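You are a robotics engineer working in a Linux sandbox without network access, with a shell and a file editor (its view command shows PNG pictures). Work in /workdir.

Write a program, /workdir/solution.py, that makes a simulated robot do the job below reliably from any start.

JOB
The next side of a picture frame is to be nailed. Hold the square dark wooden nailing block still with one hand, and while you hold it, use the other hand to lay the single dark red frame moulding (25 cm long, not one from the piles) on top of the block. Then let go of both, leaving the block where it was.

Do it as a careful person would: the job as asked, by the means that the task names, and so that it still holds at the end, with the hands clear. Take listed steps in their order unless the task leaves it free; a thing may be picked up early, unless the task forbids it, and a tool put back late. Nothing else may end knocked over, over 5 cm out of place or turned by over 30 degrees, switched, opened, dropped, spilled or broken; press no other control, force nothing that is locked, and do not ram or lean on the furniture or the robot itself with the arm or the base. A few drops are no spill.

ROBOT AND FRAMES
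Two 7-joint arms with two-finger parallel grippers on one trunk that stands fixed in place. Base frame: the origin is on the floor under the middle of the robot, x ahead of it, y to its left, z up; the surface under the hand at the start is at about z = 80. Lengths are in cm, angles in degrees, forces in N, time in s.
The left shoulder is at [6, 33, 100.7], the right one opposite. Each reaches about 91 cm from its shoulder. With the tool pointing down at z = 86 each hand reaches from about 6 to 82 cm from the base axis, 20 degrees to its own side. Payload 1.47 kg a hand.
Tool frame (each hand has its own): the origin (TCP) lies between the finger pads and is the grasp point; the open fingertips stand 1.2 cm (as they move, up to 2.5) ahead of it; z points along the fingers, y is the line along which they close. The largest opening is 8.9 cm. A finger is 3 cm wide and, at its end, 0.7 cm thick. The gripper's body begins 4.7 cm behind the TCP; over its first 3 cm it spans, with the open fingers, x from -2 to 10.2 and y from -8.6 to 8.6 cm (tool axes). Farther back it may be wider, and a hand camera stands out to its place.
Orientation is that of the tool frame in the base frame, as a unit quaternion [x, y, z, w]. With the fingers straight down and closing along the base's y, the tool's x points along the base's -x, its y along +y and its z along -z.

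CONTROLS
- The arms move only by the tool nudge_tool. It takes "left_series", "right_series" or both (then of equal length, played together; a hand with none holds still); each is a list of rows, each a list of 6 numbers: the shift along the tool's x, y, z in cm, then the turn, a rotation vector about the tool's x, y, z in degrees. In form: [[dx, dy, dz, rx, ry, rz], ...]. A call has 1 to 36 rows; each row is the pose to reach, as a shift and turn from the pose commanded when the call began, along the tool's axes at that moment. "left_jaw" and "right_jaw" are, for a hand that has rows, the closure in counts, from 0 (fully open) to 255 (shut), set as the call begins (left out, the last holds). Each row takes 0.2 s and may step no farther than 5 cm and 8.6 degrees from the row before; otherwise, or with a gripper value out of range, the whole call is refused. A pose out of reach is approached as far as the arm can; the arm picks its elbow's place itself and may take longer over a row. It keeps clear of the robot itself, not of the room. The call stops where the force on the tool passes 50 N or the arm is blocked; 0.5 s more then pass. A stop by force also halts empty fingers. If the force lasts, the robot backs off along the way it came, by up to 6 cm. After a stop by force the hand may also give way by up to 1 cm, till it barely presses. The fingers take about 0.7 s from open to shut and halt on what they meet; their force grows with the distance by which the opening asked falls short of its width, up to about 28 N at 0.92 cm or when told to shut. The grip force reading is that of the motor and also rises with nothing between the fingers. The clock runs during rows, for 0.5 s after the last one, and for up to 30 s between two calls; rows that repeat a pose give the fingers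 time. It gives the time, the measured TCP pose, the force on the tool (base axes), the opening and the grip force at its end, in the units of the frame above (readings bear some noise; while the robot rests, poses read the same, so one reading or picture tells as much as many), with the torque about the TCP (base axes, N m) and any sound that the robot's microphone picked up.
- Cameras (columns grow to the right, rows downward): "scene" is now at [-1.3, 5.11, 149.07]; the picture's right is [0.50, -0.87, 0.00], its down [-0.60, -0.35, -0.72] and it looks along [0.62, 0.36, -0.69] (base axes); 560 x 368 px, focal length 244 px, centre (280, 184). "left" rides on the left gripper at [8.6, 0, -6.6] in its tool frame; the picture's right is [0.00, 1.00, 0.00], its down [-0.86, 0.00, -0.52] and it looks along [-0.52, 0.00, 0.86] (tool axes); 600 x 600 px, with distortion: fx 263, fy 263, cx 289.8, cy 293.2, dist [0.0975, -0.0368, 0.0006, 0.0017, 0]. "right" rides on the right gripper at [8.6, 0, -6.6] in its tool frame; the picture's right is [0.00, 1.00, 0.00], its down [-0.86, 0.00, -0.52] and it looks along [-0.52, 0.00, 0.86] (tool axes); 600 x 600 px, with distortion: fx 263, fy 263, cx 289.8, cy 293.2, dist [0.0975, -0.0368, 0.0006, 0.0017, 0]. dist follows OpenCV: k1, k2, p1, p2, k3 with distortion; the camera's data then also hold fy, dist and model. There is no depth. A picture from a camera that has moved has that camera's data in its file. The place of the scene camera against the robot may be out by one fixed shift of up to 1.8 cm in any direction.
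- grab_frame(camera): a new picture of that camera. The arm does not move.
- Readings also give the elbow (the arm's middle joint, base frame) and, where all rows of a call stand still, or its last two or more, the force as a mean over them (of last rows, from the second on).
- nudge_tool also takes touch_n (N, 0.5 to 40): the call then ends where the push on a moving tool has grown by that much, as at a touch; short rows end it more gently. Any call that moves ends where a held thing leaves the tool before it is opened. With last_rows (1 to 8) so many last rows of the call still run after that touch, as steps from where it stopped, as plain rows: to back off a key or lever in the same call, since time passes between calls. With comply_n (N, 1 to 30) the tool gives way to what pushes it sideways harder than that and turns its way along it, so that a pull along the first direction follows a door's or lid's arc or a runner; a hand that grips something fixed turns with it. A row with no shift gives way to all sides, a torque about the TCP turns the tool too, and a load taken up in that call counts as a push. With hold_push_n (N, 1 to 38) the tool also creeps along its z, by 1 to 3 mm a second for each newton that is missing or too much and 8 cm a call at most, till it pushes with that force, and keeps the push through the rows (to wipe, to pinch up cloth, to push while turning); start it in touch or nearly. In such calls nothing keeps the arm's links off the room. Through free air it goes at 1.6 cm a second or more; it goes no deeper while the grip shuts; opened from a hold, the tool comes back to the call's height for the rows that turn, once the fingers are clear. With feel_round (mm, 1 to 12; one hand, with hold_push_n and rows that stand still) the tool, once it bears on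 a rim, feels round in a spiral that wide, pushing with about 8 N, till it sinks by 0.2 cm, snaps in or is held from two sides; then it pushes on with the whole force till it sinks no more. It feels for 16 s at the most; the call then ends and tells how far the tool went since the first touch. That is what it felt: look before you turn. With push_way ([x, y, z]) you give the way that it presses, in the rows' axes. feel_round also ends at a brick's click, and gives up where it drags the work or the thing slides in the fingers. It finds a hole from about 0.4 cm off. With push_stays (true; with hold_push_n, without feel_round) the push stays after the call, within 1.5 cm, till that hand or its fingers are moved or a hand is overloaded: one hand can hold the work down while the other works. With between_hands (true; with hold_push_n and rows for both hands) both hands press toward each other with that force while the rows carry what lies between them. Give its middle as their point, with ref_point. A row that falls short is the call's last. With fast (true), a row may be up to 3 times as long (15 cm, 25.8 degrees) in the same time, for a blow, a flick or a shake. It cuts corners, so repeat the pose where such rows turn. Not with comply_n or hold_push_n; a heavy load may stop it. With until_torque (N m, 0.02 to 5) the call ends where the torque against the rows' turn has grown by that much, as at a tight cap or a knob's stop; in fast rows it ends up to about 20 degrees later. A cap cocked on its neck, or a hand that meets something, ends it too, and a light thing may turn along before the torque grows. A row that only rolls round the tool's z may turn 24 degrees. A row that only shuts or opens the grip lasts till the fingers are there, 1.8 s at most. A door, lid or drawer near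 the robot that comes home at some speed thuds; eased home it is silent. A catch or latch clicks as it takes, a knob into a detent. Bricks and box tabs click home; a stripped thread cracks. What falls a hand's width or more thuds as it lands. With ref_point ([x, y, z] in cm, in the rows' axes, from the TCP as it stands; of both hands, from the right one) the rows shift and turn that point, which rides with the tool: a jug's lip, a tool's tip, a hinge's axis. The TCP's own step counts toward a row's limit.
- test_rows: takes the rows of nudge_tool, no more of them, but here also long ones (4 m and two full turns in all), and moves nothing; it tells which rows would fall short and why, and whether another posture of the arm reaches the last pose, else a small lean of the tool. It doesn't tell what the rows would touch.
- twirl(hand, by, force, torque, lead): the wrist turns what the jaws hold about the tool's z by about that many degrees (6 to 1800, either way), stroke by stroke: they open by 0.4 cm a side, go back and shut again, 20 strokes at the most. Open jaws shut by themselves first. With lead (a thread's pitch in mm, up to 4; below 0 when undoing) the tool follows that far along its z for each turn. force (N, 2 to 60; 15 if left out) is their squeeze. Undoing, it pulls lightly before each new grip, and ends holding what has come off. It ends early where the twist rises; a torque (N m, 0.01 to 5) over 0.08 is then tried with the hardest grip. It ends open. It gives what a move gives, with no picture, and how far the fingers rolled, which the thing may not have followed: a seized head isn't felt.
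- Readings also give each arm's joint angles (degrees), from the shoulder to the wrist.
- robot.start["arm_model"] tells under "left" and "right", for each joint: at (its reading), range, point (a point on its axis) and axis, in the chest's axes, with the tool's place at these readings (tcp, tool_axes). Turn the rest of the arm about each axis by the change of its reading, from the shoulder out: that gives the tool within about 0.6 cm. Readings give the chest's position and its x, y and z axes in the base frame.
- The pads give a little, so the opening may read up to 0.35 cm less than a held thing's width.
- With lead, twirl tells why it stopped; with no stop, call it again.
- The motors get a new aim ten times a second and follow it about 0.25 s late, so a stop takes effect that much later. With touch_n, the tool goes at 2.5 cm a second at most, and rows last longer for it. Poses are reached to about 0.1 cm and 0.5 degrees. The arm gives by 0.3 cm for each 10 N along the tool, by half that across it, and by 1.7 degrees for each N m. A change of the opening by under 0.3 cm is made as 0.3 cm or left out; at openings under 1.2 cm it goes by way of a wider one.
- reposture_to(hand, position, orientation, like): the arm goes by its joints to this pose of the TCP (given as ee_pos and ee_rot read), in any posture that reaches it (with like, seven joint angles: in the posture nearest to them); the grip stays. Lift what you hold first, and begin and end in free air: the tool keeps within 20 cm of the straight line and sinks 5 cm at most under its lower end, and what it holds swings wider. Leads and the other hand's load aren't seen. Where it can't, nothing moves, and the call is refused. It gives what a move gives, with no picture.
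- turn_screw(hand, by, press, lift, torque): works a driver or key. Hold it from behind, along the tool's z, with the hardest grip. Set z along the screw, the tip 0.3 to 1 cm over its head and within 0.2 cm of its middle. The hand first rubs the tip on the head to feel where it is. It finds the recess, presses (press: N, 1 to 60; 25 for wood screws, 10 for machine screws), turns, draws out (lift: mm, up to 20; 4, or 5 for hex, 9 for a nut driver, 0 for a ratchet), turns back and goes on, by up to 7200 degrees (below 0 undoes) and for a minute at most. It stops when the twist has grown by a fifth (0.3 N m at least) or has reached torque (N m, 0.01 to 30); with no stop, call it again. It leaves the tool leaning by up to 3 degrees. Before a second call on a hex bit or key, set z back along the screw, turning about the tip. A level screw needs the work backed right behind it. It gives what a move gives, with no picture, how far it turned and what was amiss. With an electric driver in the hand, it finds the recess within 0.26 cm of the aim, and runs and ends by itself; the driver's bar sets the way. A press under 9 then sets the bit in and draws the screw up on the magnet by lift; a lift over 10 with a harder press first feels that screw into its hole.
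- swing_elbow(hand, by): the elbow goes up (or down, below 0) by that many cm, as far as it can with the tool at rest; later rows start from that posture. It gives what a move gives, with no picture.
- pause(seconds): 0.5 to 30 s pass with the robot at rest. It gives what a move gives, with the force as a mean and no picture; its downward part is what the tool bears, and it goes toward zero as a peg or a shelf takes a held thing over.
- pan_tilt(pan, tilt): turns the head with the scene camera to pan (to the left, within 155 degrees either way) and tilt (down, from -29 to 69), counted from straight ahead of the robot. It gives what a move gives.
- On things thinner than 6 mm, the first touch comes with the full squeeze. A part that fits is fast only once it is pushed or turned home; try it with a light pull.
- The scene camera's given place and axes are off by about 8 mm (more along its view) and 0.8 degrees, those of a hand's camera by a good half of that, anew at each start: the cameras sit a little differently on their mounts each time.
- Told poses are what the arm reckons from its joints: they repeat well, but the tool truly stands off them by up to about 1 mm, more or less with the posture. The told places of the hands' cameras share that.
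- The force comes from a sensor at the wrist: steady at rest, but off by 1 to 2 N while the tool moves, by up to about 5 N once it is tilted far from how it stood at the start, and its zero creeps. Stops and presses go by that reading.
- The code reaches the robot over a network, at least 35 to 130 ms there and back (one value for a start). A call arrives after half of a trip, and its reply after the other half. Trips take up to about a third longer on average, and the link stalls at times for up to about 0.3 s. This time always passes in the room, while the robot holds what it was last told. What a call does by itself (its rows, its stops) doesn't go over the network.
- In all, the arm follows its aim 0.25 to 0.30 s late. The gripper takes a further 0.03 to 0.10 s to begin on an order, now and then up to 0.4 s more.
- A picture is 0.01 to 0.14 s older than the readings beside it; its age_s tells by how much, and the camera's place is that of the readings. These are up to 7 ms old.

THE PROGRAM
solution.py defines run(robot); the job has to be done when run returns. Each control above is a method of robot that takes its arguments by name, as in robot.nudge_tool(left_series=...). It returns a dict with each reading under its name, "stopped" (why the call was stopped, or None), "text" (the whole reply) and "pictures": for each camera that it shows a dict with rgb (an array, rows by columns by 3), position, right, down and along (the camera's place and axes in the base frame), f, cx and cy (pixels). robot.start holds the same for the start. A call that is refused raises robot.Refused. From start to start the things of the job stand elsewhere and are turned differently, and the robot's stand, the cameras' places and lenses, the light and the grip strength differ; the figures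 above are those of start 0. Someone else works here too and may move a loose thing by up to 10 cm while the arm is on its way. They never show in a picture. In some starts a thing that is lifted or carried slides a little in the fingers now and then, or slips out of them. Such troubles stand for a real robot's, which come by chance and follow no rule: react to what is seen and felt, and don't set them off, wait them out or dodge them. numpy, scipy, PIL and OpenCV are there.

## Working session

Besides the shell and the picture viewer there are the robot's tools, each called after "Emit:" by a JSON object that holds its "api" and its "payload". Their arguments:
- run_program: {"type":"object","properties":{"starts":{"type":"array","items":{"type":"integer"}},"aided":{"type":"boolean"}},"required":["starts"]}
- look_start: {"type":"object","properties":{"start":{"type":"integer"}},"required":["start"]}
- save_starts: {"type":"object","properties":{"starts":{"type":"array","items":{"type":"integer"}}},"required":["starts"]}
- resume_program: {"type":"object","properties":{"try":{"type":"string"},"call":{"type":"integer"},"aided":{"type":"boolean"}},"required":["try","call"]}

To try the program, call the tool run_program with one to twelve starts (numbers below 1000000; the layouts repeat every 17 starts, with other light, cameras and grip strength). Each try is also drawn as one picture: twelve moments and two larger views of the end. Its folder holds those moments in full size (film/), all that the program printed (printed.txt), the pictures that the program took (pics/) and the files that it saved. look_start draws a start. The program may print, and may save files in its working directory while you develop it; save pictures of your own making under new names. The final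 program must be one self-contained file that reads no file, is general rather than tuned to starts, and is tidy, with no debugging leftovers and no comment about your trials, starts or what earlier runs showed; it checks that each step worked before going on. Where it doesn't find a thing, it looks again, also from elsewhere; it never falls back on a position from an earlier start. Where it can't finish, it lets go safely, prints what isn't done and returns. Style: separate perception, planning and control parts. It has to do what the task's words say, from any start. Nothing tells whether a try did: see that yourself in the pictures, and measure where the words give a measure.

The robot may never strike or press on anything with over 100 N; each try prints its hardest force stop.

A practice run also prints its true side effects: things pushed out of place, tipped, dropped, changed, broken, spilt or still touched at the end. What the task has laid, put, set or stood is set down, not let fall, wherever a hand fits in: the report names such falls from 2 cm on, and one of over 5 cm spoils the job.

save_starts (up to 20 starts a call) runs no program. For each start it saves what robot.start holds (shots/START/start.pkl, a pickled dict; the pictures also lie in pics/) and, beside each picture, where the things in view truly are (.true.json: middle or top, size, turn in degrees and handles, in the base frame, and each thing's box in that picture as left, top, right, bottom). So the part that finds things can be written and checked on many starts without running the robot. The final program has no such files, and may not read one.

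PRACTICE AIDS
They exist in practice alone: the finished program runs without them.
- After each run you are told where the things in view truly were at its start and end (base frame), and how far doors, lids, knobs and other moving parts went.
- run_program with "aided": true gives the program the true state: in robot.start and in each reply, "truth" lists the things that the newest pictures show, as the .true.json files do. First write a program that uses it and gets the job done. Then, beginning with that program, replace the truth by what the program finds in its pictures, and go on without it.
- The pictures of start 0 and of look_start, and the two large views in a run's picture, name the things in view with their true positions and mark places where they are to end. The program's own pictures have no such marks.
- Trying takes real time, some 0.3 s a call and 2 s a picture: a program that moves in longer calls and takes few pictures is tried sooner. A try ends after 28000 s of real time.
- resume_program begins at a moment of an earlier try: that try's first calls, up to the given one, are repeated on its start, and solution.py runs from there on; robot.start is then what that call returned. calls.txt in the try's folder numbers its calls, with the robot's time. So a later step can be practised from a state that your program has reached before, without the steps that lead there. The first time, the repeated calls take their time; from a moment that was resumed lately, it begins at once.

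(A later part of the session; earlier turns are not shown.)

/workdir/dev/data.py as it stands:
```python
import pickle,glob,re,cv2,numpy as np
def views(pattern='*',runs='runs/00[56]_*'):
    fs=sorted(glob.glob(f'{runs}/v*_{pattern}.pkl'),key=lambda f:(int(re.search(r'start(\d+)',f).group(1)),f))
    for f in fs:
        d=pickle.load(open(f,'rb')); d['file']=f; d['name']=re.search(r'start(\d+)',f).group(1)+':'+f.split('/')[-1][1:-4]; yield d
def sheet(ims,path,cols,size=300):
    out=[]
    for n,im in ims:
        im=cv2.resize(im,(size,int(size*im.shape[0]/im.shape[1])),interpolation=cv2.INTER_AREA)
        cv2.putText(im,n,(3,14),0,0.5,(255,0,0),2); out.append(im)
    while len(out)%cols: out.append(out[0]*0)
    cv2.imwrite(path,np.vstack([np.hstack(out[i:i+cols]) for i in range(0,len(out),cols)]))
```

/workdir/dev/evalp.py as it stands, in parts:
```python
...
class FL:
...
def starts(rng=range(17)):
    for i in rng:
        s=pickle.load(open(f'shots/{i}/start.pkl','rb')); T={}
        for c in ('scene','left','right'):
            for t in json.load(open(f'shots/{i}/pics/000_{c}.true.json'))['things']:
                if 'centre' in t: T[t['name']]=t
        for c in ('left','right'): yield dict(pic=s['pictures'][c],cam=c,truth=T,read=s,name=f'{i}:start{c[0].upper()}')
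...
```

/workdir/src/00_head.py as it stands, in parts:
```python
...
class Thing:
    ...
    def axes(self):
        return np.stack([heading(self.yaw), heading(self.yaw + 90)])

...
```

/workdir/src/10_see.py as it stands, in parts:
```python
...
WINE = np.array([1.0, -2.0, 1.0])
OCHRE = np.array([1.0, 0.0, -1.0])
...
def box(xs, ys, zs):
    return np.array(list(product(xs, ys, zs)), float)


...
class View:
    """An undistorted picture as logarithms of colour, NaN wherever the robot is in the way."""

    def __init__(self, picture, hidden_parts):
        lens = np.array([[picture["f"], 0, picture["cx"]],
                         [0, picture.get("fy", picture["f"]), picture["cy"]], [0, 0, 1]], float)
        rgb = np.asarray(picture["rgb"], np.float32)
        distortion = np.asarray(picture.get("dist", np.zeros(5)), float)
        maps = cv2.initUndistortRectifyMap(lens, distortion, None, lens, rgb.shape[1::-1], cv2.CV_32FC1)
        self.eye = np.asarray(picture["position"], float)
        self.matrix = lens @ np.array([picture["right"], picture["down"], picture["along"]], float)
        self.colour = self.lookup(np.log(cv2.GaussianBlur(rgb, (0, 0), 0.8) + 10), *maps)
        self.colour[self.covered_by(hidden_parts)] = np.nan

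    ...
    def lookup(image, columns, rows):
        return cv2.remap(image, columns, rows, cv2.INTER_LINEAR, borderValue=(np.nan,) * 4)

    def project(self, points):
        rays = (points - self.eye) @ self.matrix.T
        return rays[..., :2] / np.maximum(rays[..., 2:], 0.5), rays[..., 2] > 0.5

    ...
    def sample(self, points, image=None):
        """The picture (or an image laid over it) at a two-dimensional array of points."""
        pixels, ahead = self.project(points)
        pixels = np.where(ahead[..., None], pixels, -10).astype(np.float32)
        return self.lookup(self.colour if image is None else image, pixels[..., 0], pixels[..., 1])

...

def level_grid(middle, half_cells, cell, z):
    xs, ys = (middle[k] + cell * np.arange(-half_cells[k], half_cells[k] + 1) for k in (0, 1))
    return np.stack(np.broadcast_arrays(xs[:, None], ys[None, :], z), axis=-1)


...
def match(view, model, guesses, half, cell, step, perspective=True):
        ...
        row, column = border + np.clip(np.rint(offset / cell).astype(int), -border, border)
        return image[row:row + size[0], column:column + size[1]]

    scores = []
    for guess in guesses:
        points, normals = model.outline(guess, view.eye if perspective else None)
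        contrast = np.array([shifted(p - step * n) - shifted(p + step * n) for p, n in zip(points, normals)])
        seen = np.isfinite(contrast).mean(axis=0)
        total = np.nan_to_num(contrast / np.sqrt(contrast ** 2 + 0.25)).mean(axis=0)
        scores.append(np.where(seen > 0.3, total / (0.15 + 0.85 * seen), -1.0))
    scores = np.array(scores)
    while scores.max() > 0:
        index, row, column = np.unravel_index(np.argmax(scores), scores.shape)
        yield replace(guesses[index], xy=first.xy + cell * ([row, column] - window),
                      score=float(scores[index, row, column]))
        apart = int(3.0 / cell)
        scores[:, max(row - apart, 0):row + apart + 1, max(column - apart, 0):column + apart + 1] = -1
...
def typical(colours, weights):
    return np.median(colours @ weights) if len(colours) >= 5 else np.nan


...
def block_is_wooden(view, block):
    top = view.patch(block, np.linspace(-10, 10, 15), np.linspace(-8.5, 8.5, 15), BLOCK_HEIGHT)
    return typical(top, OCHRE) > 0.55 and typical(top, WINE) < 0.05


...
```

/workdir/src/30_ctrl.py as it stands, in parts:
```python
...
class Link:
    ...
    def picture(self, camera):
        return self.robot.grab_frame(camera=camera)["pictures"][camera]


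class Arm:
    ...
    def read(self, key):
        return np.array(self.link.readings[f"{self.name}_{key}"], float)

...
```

View /workdir/dev/v.png

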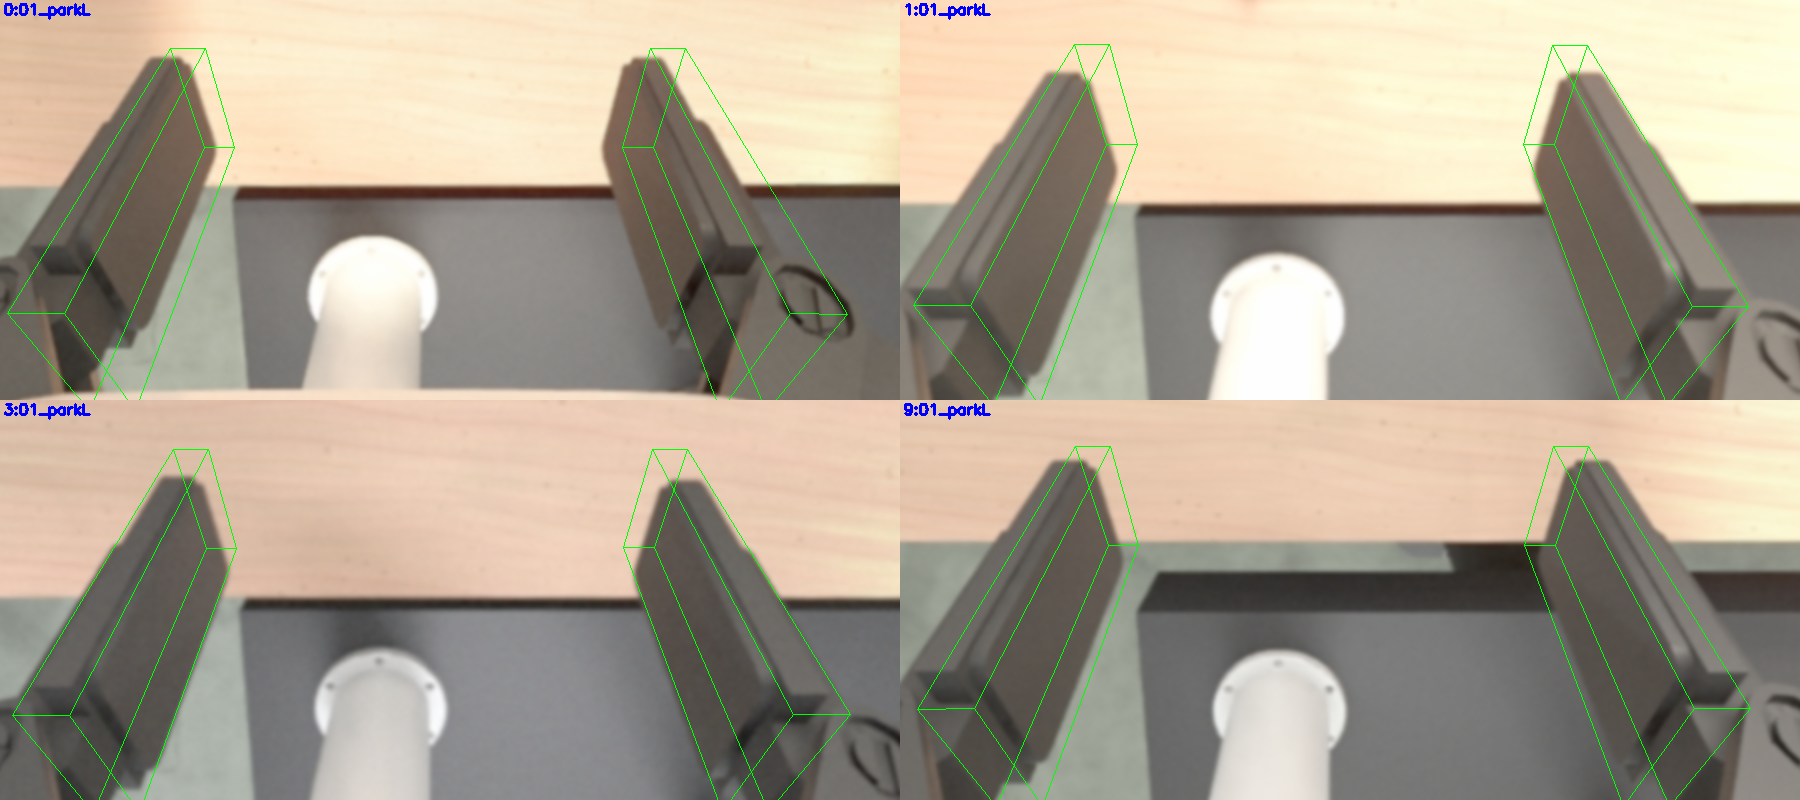

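```bash
cd /workdir; python3 - <<'E'
s=open('src/10_see.py').read()
s=s.replace('''    def __init__(self, picture, hidden_parts):''','''    def __init__(self, picture, hidden_parts=(), eye_shift=0.0):''')
s=s.replace('''np.asarray(picture["position"], float)''','''np.asarray(picture["position"], float) + eye_shift''')
s=s.replace('''def level_grid(''','''def mounting_error(view, tcp, axes, opening):
    """How far a hand camera sits from its told place (tool frame), judged by the open fingers."""
    inner = opening / 2
    rim = np.array([[1.45, inner + 0.7, -2.0], [1.45, inner + 0.7, 1.0], [1.3, inner + 0.65, 1.1],
                    [1.3, inner + 0.05, 1.1], [-1.3, inner, 1.1], [-1.45, inner, -2.0]])
    points, normals = [], []
    for side in (-1, 1):
        corners = tcp + (rim * [1, side, 1]) @ axes.T
        pixels = view.project(corners)[0]
        for k in (0, 2, 3, 4):
            along = (pixels[k + 1] - pixels[k]) / np.linalg.norm(pixels[k + 1] - pixels[k])
            points += list(np.linspace(corners[k], corners[k + 1], 10)[1:-1])
            normals += [side * along[::-1] * [-1, 1]] * 8
    brightness = np.ascontiguousarray(view.colour[..., 1])
    shift = np.zeros(3)
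    for spacing, step in ((0.18, 5.0), (0.04, 1.5)):
        shifts = shift + spacing * box(*[range(-9, 10)] * 3)
        pixels = view.project(np.array(points) - (shifts @ axes.T)[:, None])[0]
        outside, inside = (view.lookup(brightness, *np.moveaxis(pixels + way * np.array(normals), -1, 0))
                           for way in (step, -step))
        scores = np.nan_to_num(saturated(outside - inside)).mean(axis=1)
        shift = shifts[np.argmax(scores)]
    return shift, scores.max()


def saturated(contrast):
    return contrast / np.sqrt(contrast ** 2 + 0.25)


def level_grid(''')
s=s.replace("np.nan_to_num(contrast / np.sqrt(contrast ** 2 + 0.25))","np.nan_to_num(saturated(contrast))")
s=s.replace('''        return cv2.remap(image, columns, rows, cv2.INTER_LINEAR, borderValue=(np.nan,) * 4)''','''        return cv2.remap(image, columns.astype(np.float32), rows.astype(np.float32),
                         cv2.INTER_LINEAR, borderValue=(np.nan,) * 4)''')
s=s.replace("pixels, -10).astype(np.float32)","pixels, -10)")
s=s.replace("return typical(top, OCHRE) > 0.55 and typical(top, WINE) < 0.05","return typical(top, OCHRE) > 0.25 and typical(top, WINE) < 0.2")
open('src/10_see.py','w').write(s)
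E
cat > dev/st.py <<'E'
import sys; sys.path.insert(0,'dev')
from evalp import *
np.set_printoptions(precision=2,suppress=True,linewidth=200)
A=[]
for s in list(range(13))+[15]:
  for cam,tags in (('left',('parkL','lookM')),('right',('parkR','lookB'))):
    out=[]
    for d in [x for x in starts([s]) if x['cam']==cam]+[next(views(t,f'runs/00[56]_start{s}')) for t in tags]:
        a=Arm(FL(d['read']),cam); out.append(mounting_error(View(d['pic']),a.read('ee_pos'),a.axes,a.opening))
    if s<6: print(s,cam,*[f'{o[0]} {o[1]:.2f}' for o in out])
    A.append([[*o[0],o[1]] for o in out])
A=np.array(A); print(A.mean(0),A.std(0)); print('spread',np.ptp(A[:,:,:3],axis=1).max(0), 'minscore',A[:,:,3].min(0))
E
python3 dev/st.py
```

```text
0 left [ 0.08  0.5  -0.22] 0.58 [ 0.18  0.48 -0.28] 0.72 [ 0.14  0.48 -0.26] 0.72
0 right [-0.68 -0.26  0.04] 0.74 [-0.72 -0.32  0.06] 0.50 [-0.68 -0.28  0.  ] 0.76
1 left [-0.26  0.    0.62] 0.70 [-0.18  0.14  0.58] 0.68 [-0.28  0.18  0.64] 0.69
1 right [ 0.4  -0.22 -0.66] 0.73 [ 1.1   0.32 -1.38] 0.42 [ 0.4  -0.14 -0.72] 0.72
2 left [ 0.08 -0.1   0.74] 0.55 [ 0.04 -0.18  0.72] 0.67 [ 0.04 -0.18  0.68] 0.70
2 right [-0.76  0.32  0.72] 0.54 [-0.76  0.32  0.68] 0.45 [-0.72  0.32  0.66] 0.64
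3 left [ 0.06 -0.04  0.52] 0.66 [0.04 0.   0.4 ] 0.66 [0.04 0.   0.38] 0.72
3 right [-0.66 -0.4   1.12] 0.56 [-0.66 -0.34  1.08] 0.41 [-0.76 -0.36  1.12] 0.75
4 left [-0.42 -0.4  -0.18] 0.51 [-0.38 -0.5  -0.22] 0.67 [-0.4  -0.44 -0.22] 0.75
4 right [-0.72  0.04  0.46] 0.70 [-0.68 -0.04  0.42] 0.55 [-0.8  -0.1   0.54] 0.81
5 left [-0.14  0.14  0.16] 0.76 [-0.1   0.18  0.14] 0.71 [-0.06  0.18  0.08] 0.66
5 right [ 0.12 -0.1  -0.44] 0.72 [ 1.04  0.62 -1.46] 0.37 [ 0.12  0.   -0.44] 0.72
[[-0.23 -0.03  0.07  0.66]
 [-0.16  0.04 -0.03  0.58]
 [-0.24 -0.    0.04  0.72]] [[0.39 0.27 0.47 0.07]
 [0.54 0.32 0.62 0.12]
 [0.41 0.26 0.48 0.04]]
spread [0.92 0.72 1.02] minscore [0.51 0.35 0.62]
```

```bash
cd /workdir && ls -la . src dev runs && cat src/00_head.py src/10_see.py
```

```text
.:
total 52
drwxr-xr-x  8 agent agent  4096 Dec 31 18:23 .
drwxr-xr-x 22 root  root   4096 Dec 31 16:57 ..
drwxr-xr-x  2 agent agent  4096 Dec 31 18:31 dev
drwxr-xr-x  2 agent agent  4096 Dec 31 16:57 pics
drwxr-xr-x 19 agent agent  4096 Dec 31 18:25 runs
drwxr-xr-x 19 agent agent  4096 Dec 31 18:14 shots
-rw-r--r--  1 agent agent 20019 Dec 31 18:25 solution.py
drwxr-xr-x  2 agent agent  4096 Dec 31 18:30 src
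drwxr-xr-x  3 agent agent  4096 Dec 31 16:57 start0

dev:
total 14784
drwxr-xr-x 2 agent agent    4096 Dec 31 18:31 .
drwxr-xr-x 8 agent agent    4096 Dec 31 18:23 ..
-rw-r--r-- 1 agent agent    3470 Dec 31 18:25 aided1.py
-rw-r--r-- 1 agent agent     711 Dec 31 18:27 data.py
-rw-r--r-- 1 agent agent    2935 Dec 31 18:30 evalp.py
-rw-r--r-- 1 agent agent 4074930 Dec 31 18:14 left_all.png
-rw-r--r-- 1 agent agent    2238 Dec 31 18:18 lib.py
-rw-r--r-- 1 agent agent     476 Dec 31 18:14 mont.py
-rw-r--r-- 1 agent agent     436 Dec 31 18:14 mont2.py
-rw-r--r-- 1 agent agent 4452997 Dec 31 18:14 right_all.png
-rw-r--r-- 1 agent agent 2904546 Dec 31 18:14 scene_a.png
-rw-r--r-- 1 agent agent 2528923 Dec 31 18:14 scene_b.png
-rw-r--r-- 1 agent agent     685 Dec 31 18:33 st.py
-rw-r--r-- 1 agent agent 1130410 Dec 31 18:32 v.png

runs:
total 76
drwxr-xr-x 19 agent agent 4096 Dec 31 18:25 .
drwxr-xr-x  8 agent agent 4096 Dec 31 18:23 ..
drwxr-xr-x  4 agent agent 4096 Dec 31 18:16 002_start0
drwxr-xr-x  4 agent agent 4096 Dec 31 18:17 003_start0
drwxr-xr-x  4 agent agent 4096 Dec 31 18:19 004_start0
drwxr-xr-x  4 agent agent 4096 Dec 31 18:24 005_start0
drwxr-xr-x  4 agent agent 4096 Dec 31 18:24 005_start15
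drwxr-xr-x  4 agent agent 4096 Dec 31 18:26 006_start1
drwxr-xr-x  4 agent agent 4096 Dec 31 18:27 006_start10
drwxr-xr-x  4 agent agent 4096 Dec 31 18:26 006_start11
drwxr-xr-x  4 agent agent 4096 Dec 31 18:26 006_start12
drwxr-xr-x  4 agent agent 4096 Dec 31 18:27 006_start2
drwxr-xr-x  4 agent agent 4096 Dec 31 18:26 006_start3
drwxr-xr-x  4 agent agent 4096 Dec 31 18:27 006_start4
drwxr-xr-x  4 agent agent 4096 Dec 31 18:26 006_start5
drwxr-xr-x  4 agent agent 4096 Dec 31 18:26 006_start6
drwxr-xr-x  4 agent agent 4096 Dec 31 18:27 006_start7
drwxr-xr-x  4 agent agent 4096 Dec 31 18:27 006_start8
drwxr-xr-x  4 agent agent 4096 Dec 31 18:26 006_start9

src:
total 44
drwxr-xr-x 2 agent agent  4096 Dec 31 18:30 .
drwxr-xr-x 8 agent agent  4096 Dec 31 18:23 ..
-rw-r--r-- 1 agent agent  3646 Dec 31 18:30 00_head.py
-rw-r--r-- 1 agent agent 12465 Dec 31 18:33 10_see.py
-rw-r--r-- 1 agent agent  9541 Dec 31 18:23 20_plan.py
-rw-r--r-- 1 agent agent  3743 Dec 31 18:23 30_ctrl.py
"""Hold the nailing block down with one hand and lay the red moulding on it with the other.

Lengths are in cm, angles in degrees and forces in N, all in the base frame.
A hand pose is [x, y, z, yaw, pitch]: the hand's camera side heads towards yaw, and
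the fingers lean that way by pitch from straight down.
"""
from dataclasses import dataclass, replace
from itertools import islice, product

import cv2
import numpy as np
from scipy import ndimage
from scipy.spatial.transform import Rotation

TABLE_Z = 80.0

BLOCK_LENGTH, BLOCK_WIDTH, BLOCK_HEIGHT = 25.0, 20.6, 3.0
LIP_WIDTH, LIP_HEIGHT = 1.6, 0.7
STRIP_LENGTH, STRIP_WIDTH, STRIP_HEIGHT = 25.1, 3.0, 1.8

FULL_OPENING = 8.88
GRASP_OPENING = 6.5
FINGER_HALF_WIDTH = 1.5
TCP_TO_WRIST, WRIST_OFFSET, ARM_LENGTH = 24.7, 7.6, 64.9


class Trouble(Exception):
    """A step did not work out."""


# ----------------------------------------------------------------------------- geometry

def heading(yaw):
    angle = np.radians(yaw)
    return np.stack([np.cos(angle), np.sin(angle)], axis=-1)


def bearing(vector):
    return np.degrees(np.arctan2(vector[..., 1], vector[..., 0]))


def wrap(angle, period=360.0):
    return (angle + period / 2) % period - period / 2


def tool_axes(pose):
    """Rotation matrices (tool to base) of hand poses."""
    pose = np.asarray(pose, float)
    flat, pitch = heading(pose[..., 3]), np.radians(pose[..., 4:5])
    x = np.concatenate([flat * np.cos(pitch), np.sin(pitch)], axis=-1)
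    z = np.concatenate([flat * np.sin(pitch), -np.cos(pitch)], axis=-1)
    return np.stack([x, np.cross(z, x), z], axis=-1)


def raised(pose, by):
    return np.asarray(pose, float) + [0, 0, by, 0, 0]


def interpolate(way, step, turn):
    """Poses along the waypoints after the first, at most step and turn apart."""
    poses = []
    for start, end in zip(way[:-1], way[1:]):
        change = np.asarray(end, float) - start
        count = max(np.linalg.norm(change[:3]) / step, np.linalg.norm(change[3:]) / turn, 1)
        count = int(np.ceil(count))
        poses += [start + change * k / count for k in range(1, count + 1)]
    return np.array(poses)


def tip_depth(opening, pitch):
    """How far the lowest corner of the fingers lies under the TCP."""
    ahead = np.interp(opening, [0, 3.0, 4.0, 5.4, 6.8, 8.9], [2.45, 2.52, 2.43, 2.24, 1.95, 1.25])
    return ahead * np.cos(np.radians(pitch)) + FINGER_HALF_WIDTH * np.sin(np.radians(pitch))


@dataclass(frozen=True)
class Thing:
    """Where a thing lies: its middle, the direction of its length and the level under it.

    The block's length points from its lip to its open end. With a slope, the end that
    the length points to is the higher one.
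    """
    xy: np.ndarray
    yaw: float
    base: float
    slope: float = 0.0
    score: float = 0.0

    def axes(self):
        return np.stack([heading(self.yaw), heading(self.yaw + 90)])

    def to_base(self, local):
        return self.xy + np.asarray(local) @ self.axes()

    def to_local(self, xy):
        return (np.asarray(xy) - self.xy) @ self.axes().T

    def place(self, points):
        """Points given along, across and above the thing's underside, in the base frame."""
        rise = points[:, 0] * np.sin(np.radians(self.slope))
        return np.column_stack([self.to_base(points[:, :2]), self.base + rise + points[:, 2]])

    def is_near(self, other, distance, turn):
        return (np.linalg.norm(self.xy - other.xy) < distance
                and abs(wrap(self.yaw - other.yaw, 180)) < turn)

    def __str__(self):
        return f"({self.xy[0]:.1f}, {self.xy[1]:.1f}, {self.base:.1f}) at {wrap(self.yaw):.0f} degrees"


# ----------------------------------------------------------------------------- perception

WORK_MIDDLE, WORK_HALF = np.array([62.0, 0.0]), np.array([33.0, 60.0])

BLOCK_CORNERS = np.array(
    [*product((-BLOCK_LENGTH / 2, BLOCK_LENGTH / 2), (-BLOCK_WIDTH / 2, BLOCK_WIDTH / 2), (0, BLOCK_HEIGHT)),
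     *product((-BLOCK_LENGTH / 2, LIP_WIDTH - BLOCK_LENGTH / 2), (-BLOCK_WIDTH / 2, BLOCK_WIDTH / 2),
              (BLOCK_HEIGHT + LIP_HEIGHT,))])
STRIP_PROFILE = ((1.5, 0.0), (1.5, 1.3), (0.8, STRIP_HEIGHT), (-1.5, 1.0), (-1.5, 0.0))
STRIP_CORNERS = np.array([(end * (STRIP_LENGTH / 2 - STRIP_WIDTH / 2 + across), across, height)
                          for end in (-1, 1) for across, height in STRIP_PROFILE])

# Weights on the logarithms of red, green and blue.
GREEN = np.array([0.0, 1.0, 0.0])
WINE = np.array([1.0, -2.0, 1.0])
OCHRE = np.array([1.0, 0.0, -1.0])
STRIP_TINT = np.array([0.5, -2.0, 0.5])
BLOCK_TINT = np.array([0.3, 0.0, -1.3])


def box(xs, ys, zs):
    return np.array(list(product(xs, ys, zs)), float)


def own_hand_parts(opening):
    """Convex parts of a hand that its own camera sees, in the tool frame."""
    tip, inner = tip_depth(opening, 0) + 0.2, opening / 2 - 0.3
    parts = [box((-3, 4.0), (-12, 12), (-6, -4.6))]
    for side in (-1, 1):
        end = box((-1.8, 1.8), side * np.array([inner, inner + 1.4]), (tip,))
        root = box((-1.8, 2.0), side * np.array([inner, inner + 3.0]), (tip - 5,))
        knuckle = box((-1.8, 2.0), side * np.array([inner, inner + 6.5]), (-5.5,))
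        parts += [np.vstack([end, root]), np.vstack([root, knuckle])]
    return parts


class View:
    """An undistorted picture as logarithms of colour, NaN wherever the robot is in the way."""

    def __init__(self, picture, hidden_parts=(), eye_shift=0.0):
        lens = np.array([[picture["f"], 0, picture["cx"]],
                         [0, picture.get("fy", picture["f"]), picture["cy"]], [0, 0, 1]], float)
        rgb = np.asarray(picture["rgb"], np.float32)
        distortion = np.asarray(picture.get("dist", np.zeros(5)), float)
        maps = cv2.initUndistortRectifyMap(lens, distortion, None, lens, rgb.shape[1::-1], cv2.CV_32FC1)
        self.eye = np.asarray(picture["position"], float) + eye_shift
        self.matrix = lens @ np.array([picture["right"], picture["down"], picture["along"]], float)
        self.colour = self.lookup(np.log(cv2.GaussianBlur(rgb, (0, 0), 0.8) + 10), *maps)
        self.colour[self.covered_by(hidden_parts)] = np.nan

    @staticmethod
    def lookup(image, columns, rows):
        return cv2.remap(image, columns.astype(np.float32), rows.astype(np.float32),
                         cv2.INTER_LINEAR, borderValue=(np.nan,) * 4)

    def project(self, points):
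        rays = (points - self.eye) @ self.matrix.T
        return rays[..., :2] / np.maximum(rays[..., 2:], 0.5), rays[..., 2] > 0.5

    def covered_by(self, parts):
        mask = np.zeros(self.colour.shape[:2], np.uint8)
        for part in parts:
            pixels, ahead = self.project(part)
            if ahead.sum() >= 3:
                cv2.fillConvexPoly(mask, cv2.convexHull(pixels[ahead].astype(np.int32)), 1)
        return mask > 0

    def sample(self, points, image=None):
        """The picture (or an image laid over it) at a two-dimensional array of points."""
        pixels, ahead = self.project(points)
        pixels = np.where(ahead[..., None], pixels, -10)
        return self.lookup(self.colour if image is None else image, pixels[..., 0], pixels[..., 1])

    def patch(self, thing, along, across, height):
        """The colours seen on a grid of points on a thing, one to a row."""
        colours = self.sample(thing.place(box(along, across, (height,)))[None])[0]
        return colours[np.isfinite(colours[:, 0])]


def mounting_error(view, tcp, axes, opening):
    """How far a hand camera sits from its told place (tool frame), judged by the open fingers."""
    inner = opening / 2
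    rim = np.array([[1.45, inner + 0.7, -2.0], [1.45, inner + 0.7, 1.0], [1.3, inner + 0.65, 1.1],
                    [1.3, inner + 0.05, 1.1], [-1.3, inner, 1.1], [-1.45, inner, -2.0]])
    points, normals = [], []
    for side in (-1, 1):
        corners = tcp + (rim * [1, side, 1]) @ axes.T
        pixels = view.project(corners)[0]
        for k in (0, 2, 3, 4):
            along = (pixels[k + 1] - pixels[k]) / np.linalg.norm(pixels[k + 1] - pixels[k])
            points += list(np.linspace(corners[k], corners[k + 1], 10)[1:-1])
            normals += [side * along[::-1] * [-1, 1]] * 8
    brightness = np.ascontiguousarray(view.colour[..., 1])
    shift = np.zeros(3)
    for spacing, step in ((0.18, 5.0), (0.04, 1.5)):
        shifts = shift + spacing * box(*[range(-9, 10)] * 3)
        pixels = view.project(np.array(points) - (shifts @ axes.T)[:, None])[0]
        outside, inside = (view.lookup(brightness, *np.moveaxis(pixels + way * np.array(normals), -1, 0))
                           for way in (step, -step))
        scores = np.nan_to_num(saturated(outside - inside)).mean(axis=1)
        shift = shifts[np.argmax(scores)]
    return shift, scores.max()


def saturated(contrast):
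    return contrast / np.sqrt(contrast ** 2 + 0.25)


def level_grid(middle, half_cells, cell, z):
    xs, ys = (middle[k] + cell * np.arange(-half_cells[k], half_cells[k] + 1) for k in (0, 1))
    return np.stack(np.broadcast_arrays(xs[:, None], ys[None, :], z), axis=-1)


@dataclass(frozen=True)
class Model:
    """A thing's corners, the height at which its outline shows and the tint that sets it off."""
    corners: np.ndarray
    rim: float
    tint: np.ndarray
    spacing: float

    def outline(self, thing, eye):
        """Points on the outline, as cast from the eye onto the rim's level, and their normals."""
        points = self.place_on_rim(thing, eye)
        hull = cv2.convexHull(points.astype(np.float32))[:, 0].astype(float)
        edges = np.roll(hull, -1, axis=0) - hull
        lengths = np.linalg.norm(edges, axis=1)
        starts = np.cumsum(lengths) - lengths
        stations = np.arange(self.spacing / 2, lengths.sum(), self.spacing)
        edge = np.searchsorted(starts, stations) - 1
        along = edges[edge] / lengths[edge, None]
        return hull[edge] + along * (stations - starts[edge])[:, None], along[:, ::-1] * [1, -1]

    def place_on_rim(self, thing, eye):
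        points = thing.place(self.corners)
        if eye is None:
            return points[:, :2] - thing.xy
        scale = (eye[2] - thing.base - self.rim) / (eye[2] - points[:, 2:])
        return eye[:2] + (points[:, :2] - eye[:2]) * scale - thing.xy


BLOCK = Model(BLOCK_CORNERS, 2.5, BLOCK_TINT, 1.8)
STRIP = Model(STRIP_CORNERS, 1.0, STRIP_TINT, 1.0)


def match(view, model, guesses, half, cell, step, perspective=True):
    """Slides each guess's outline over the view; yields the best fits, apart from one another.

    A fit's score is the mean contrast, from -1 to 1, between points step inside and outside it.
    """
    first = guesses[0]
    window = np.ceil(np.broadcast_to(half, 2) / cell).astype(int)
    border = int((np.linalg.norm(model.corners[:, :2], axis=1).max() + step + 8) / cell)
    image = view.sample(level_grid(first.xy, window + border, cell, first.base + model.rim))
    image = image @ model.tint.astype(np.float32)
    size = 2 * window + 1

    def shifted(offset):
        row, column = border + np.clip(np.rint(offset / cell).astype(int), -border, border)
        return image[row:row + size[0], column:column + size[1]]

    scores = []
    for guess in guesses:
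        points, normals = model.outline(guess, view.eye if perspective else None)
        contrast = np.array([shifted(p - step * n) - shifted(p + step * n) for p, n in zip(points, normals)])
        seen = np.isfinite(contrast).mean(axis=0)
        total = np.nan_to_num(saturated(contrast)).mean(axis=0)
        scores.append(np.where(seen > 0.3, total / (0.15 + 0.85 * seen), -1.0))
    scores = np.array(scores)
    while scores.max() > 0:
        index, row, column = np.unravel_index(np.argmax(scores), scores.shape)
        yield replace(guesses[index], xy=first.xy + cell * ([row, column] - window),
                      score=float(scores[index, row, column]))
        apart = int(3.0 / cell)
        scores[:, max(row - apart, 0):row + apart + 1, max(column - apart, 0):column + apart + 1] = -1


def candidates(view, model, base, near, radius):
    """Rough fits at any angle, round a place or, without one, all over the bench."""
    middle, half = (WORK_MIDDLE, WORK_HALF) if near is None else (near, radius)
    guesses = [Thing(np.asarray(middle, float), yaw, base) for yaw in range(0, 180, 5)]
    return islice(match(view, model, guesses, half, 0.7, 1.2, perspective=False), 4)


def refine(view, model, thing, rest=lambda thing: thing):
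    """Fits the outline closely, either way round; rest gives a guess its height and slope."""
    for half, cell, step, turns in ((3.0, 0.25, 0.7, np.arange(-6, 6.1, 1.5)),
                                    (1.0, 0.12, 0.35, np.arange(-1.5, 1.6, 0.5))):
        thing = rest(thing)
        guesses = [replace(thing, yaw=thing.yaw + turn + flip, slope=thing.slope * (-1 if flip else 1))
                   for turn in turns for flip in (0, 180)]
        thing = next(match(view, model, guesses, half, cell, step), replace(thing, score=0.0))
    return rest(thing)


def typical(colours, weights):
    return np.median(colours @ weights) if len(colours) >= 5 else np.nan


def face_lip(view, block, earlier):
    """Turns the block's length so that it points away from the black lip."""
    across = np.linspace(-8, 8, 17)
    wood = typical(view.patch(block, np.linspace(-8, 8, 9), across, BLOCK_HEIGHT), OCHRE + GREEN)
    ends = [view.patch(block, end * np.array([11.4, 11.7, 12.0]), across, BLOCK_HEIGHT + 0.3) for end in (-1, 1)]
    blackness = np.nan_to_num([wood - typical(end, OCHRE + GREEN) for end in ends], nan=0.5)
    flip = blackness[1] > blackness[0]
    if earlier is not None and abs(blackness[1] - blackness[0]) < 0.4:
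        flip = abs(wrap(block.yaw - earlier.yaw)) > 90
    return replace(block, yaw=wrap(block.yaw + 180 * flip))


def block_is_wooden(view, block):
    top = view.patch(block, np.linspace(-10, 10, 15), np.linspace(-8.5, 8.5, 15), BLOCK_HEIGHT)
    return typical(top, OCHRE) > 0.25 and typical(top, WINE) < 0.2


def find_block(view, table, earlier=None, radius=13.0):
    fits = [refine(view, BLOCK, rough)
            for rough in candidates(view, BLOCK, table, earlier and earlier.xy, radius)]
    fits = [fit for fit in fits if fit.score > 0.45 and block_is_wooden(view, fit)]
    return face_lip(view, max(fits, key=lambda fit: fit.score), earlier) if fits else None


def rest_strip(strip, block):
    """Gives the moulding the height and slope that it has on the bench, on the block or leaning."""
    stations = np.linspace(-1, 1, 45) * (STRIP_LENGTH / 2 - 2.0)
    local = block.to_local(strip.to_base(np.outer(stations, [1, 0])))
    over = stations[np.all(np.abs(local) < [BLOCK_LENGTH / 2, BLOCK_WIDTH / 2], axis=1)]
    if not len(over):
        return replace(strip, base=block.base, slope=0.0)
    edge = over[np.argmin(np.abs(over))]
    if abs(edge) < 0.1:
        return replace(strip, base=block.base + BLOCK_HEIGHT, slope=0.0)
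    rise = BLOCK_HEIGHT / (STRIP_LENGTH / 2 + abs(edge))
    return replace(strip, base=block.base + rise * STRIP_LENGTH / 2,
                   slope=np.sign(edge) * np.degrees(np.arcsin(rise)))


def strip_is_red_and_single(view, strip):
    """It has to be wine red, and darker than what lies along either side of it."""
    along = np.linspace(-9, 9, 37)
    body = view.patch(strip, along, (0.2, 0.6, 1.0), 1.5)
    sides = [view.patch(strip, along, side * np.array([3.5, 4.5]), 0.0) for side in (-1, 1)]
    lighter = np.array([typical(side, GREEN) for side in sides]) - typical(body, GREEN)
    return typical(body, WINE) - typical(np.vstack(sides), WINE) > 0.15 and not np.any(lighter < 0.15)


def find_strip(view, block, earlier=None, radius=13.0):
    base = block.base + 1.0 if earlier is None else earlier.base
    fits = [refine(view, STRIP, rough, lambda strip: rest_strip(strip, block))
            for rough in candidates(view, STRIP, base, earlier and earlier.xy, radius)]
    fits = [fit for fit in fits if fit.score > 0.5 and strip_is_red_and_single(view, fit)]
    return max(fits, key=lambda fit: fit.score, default=None)
```

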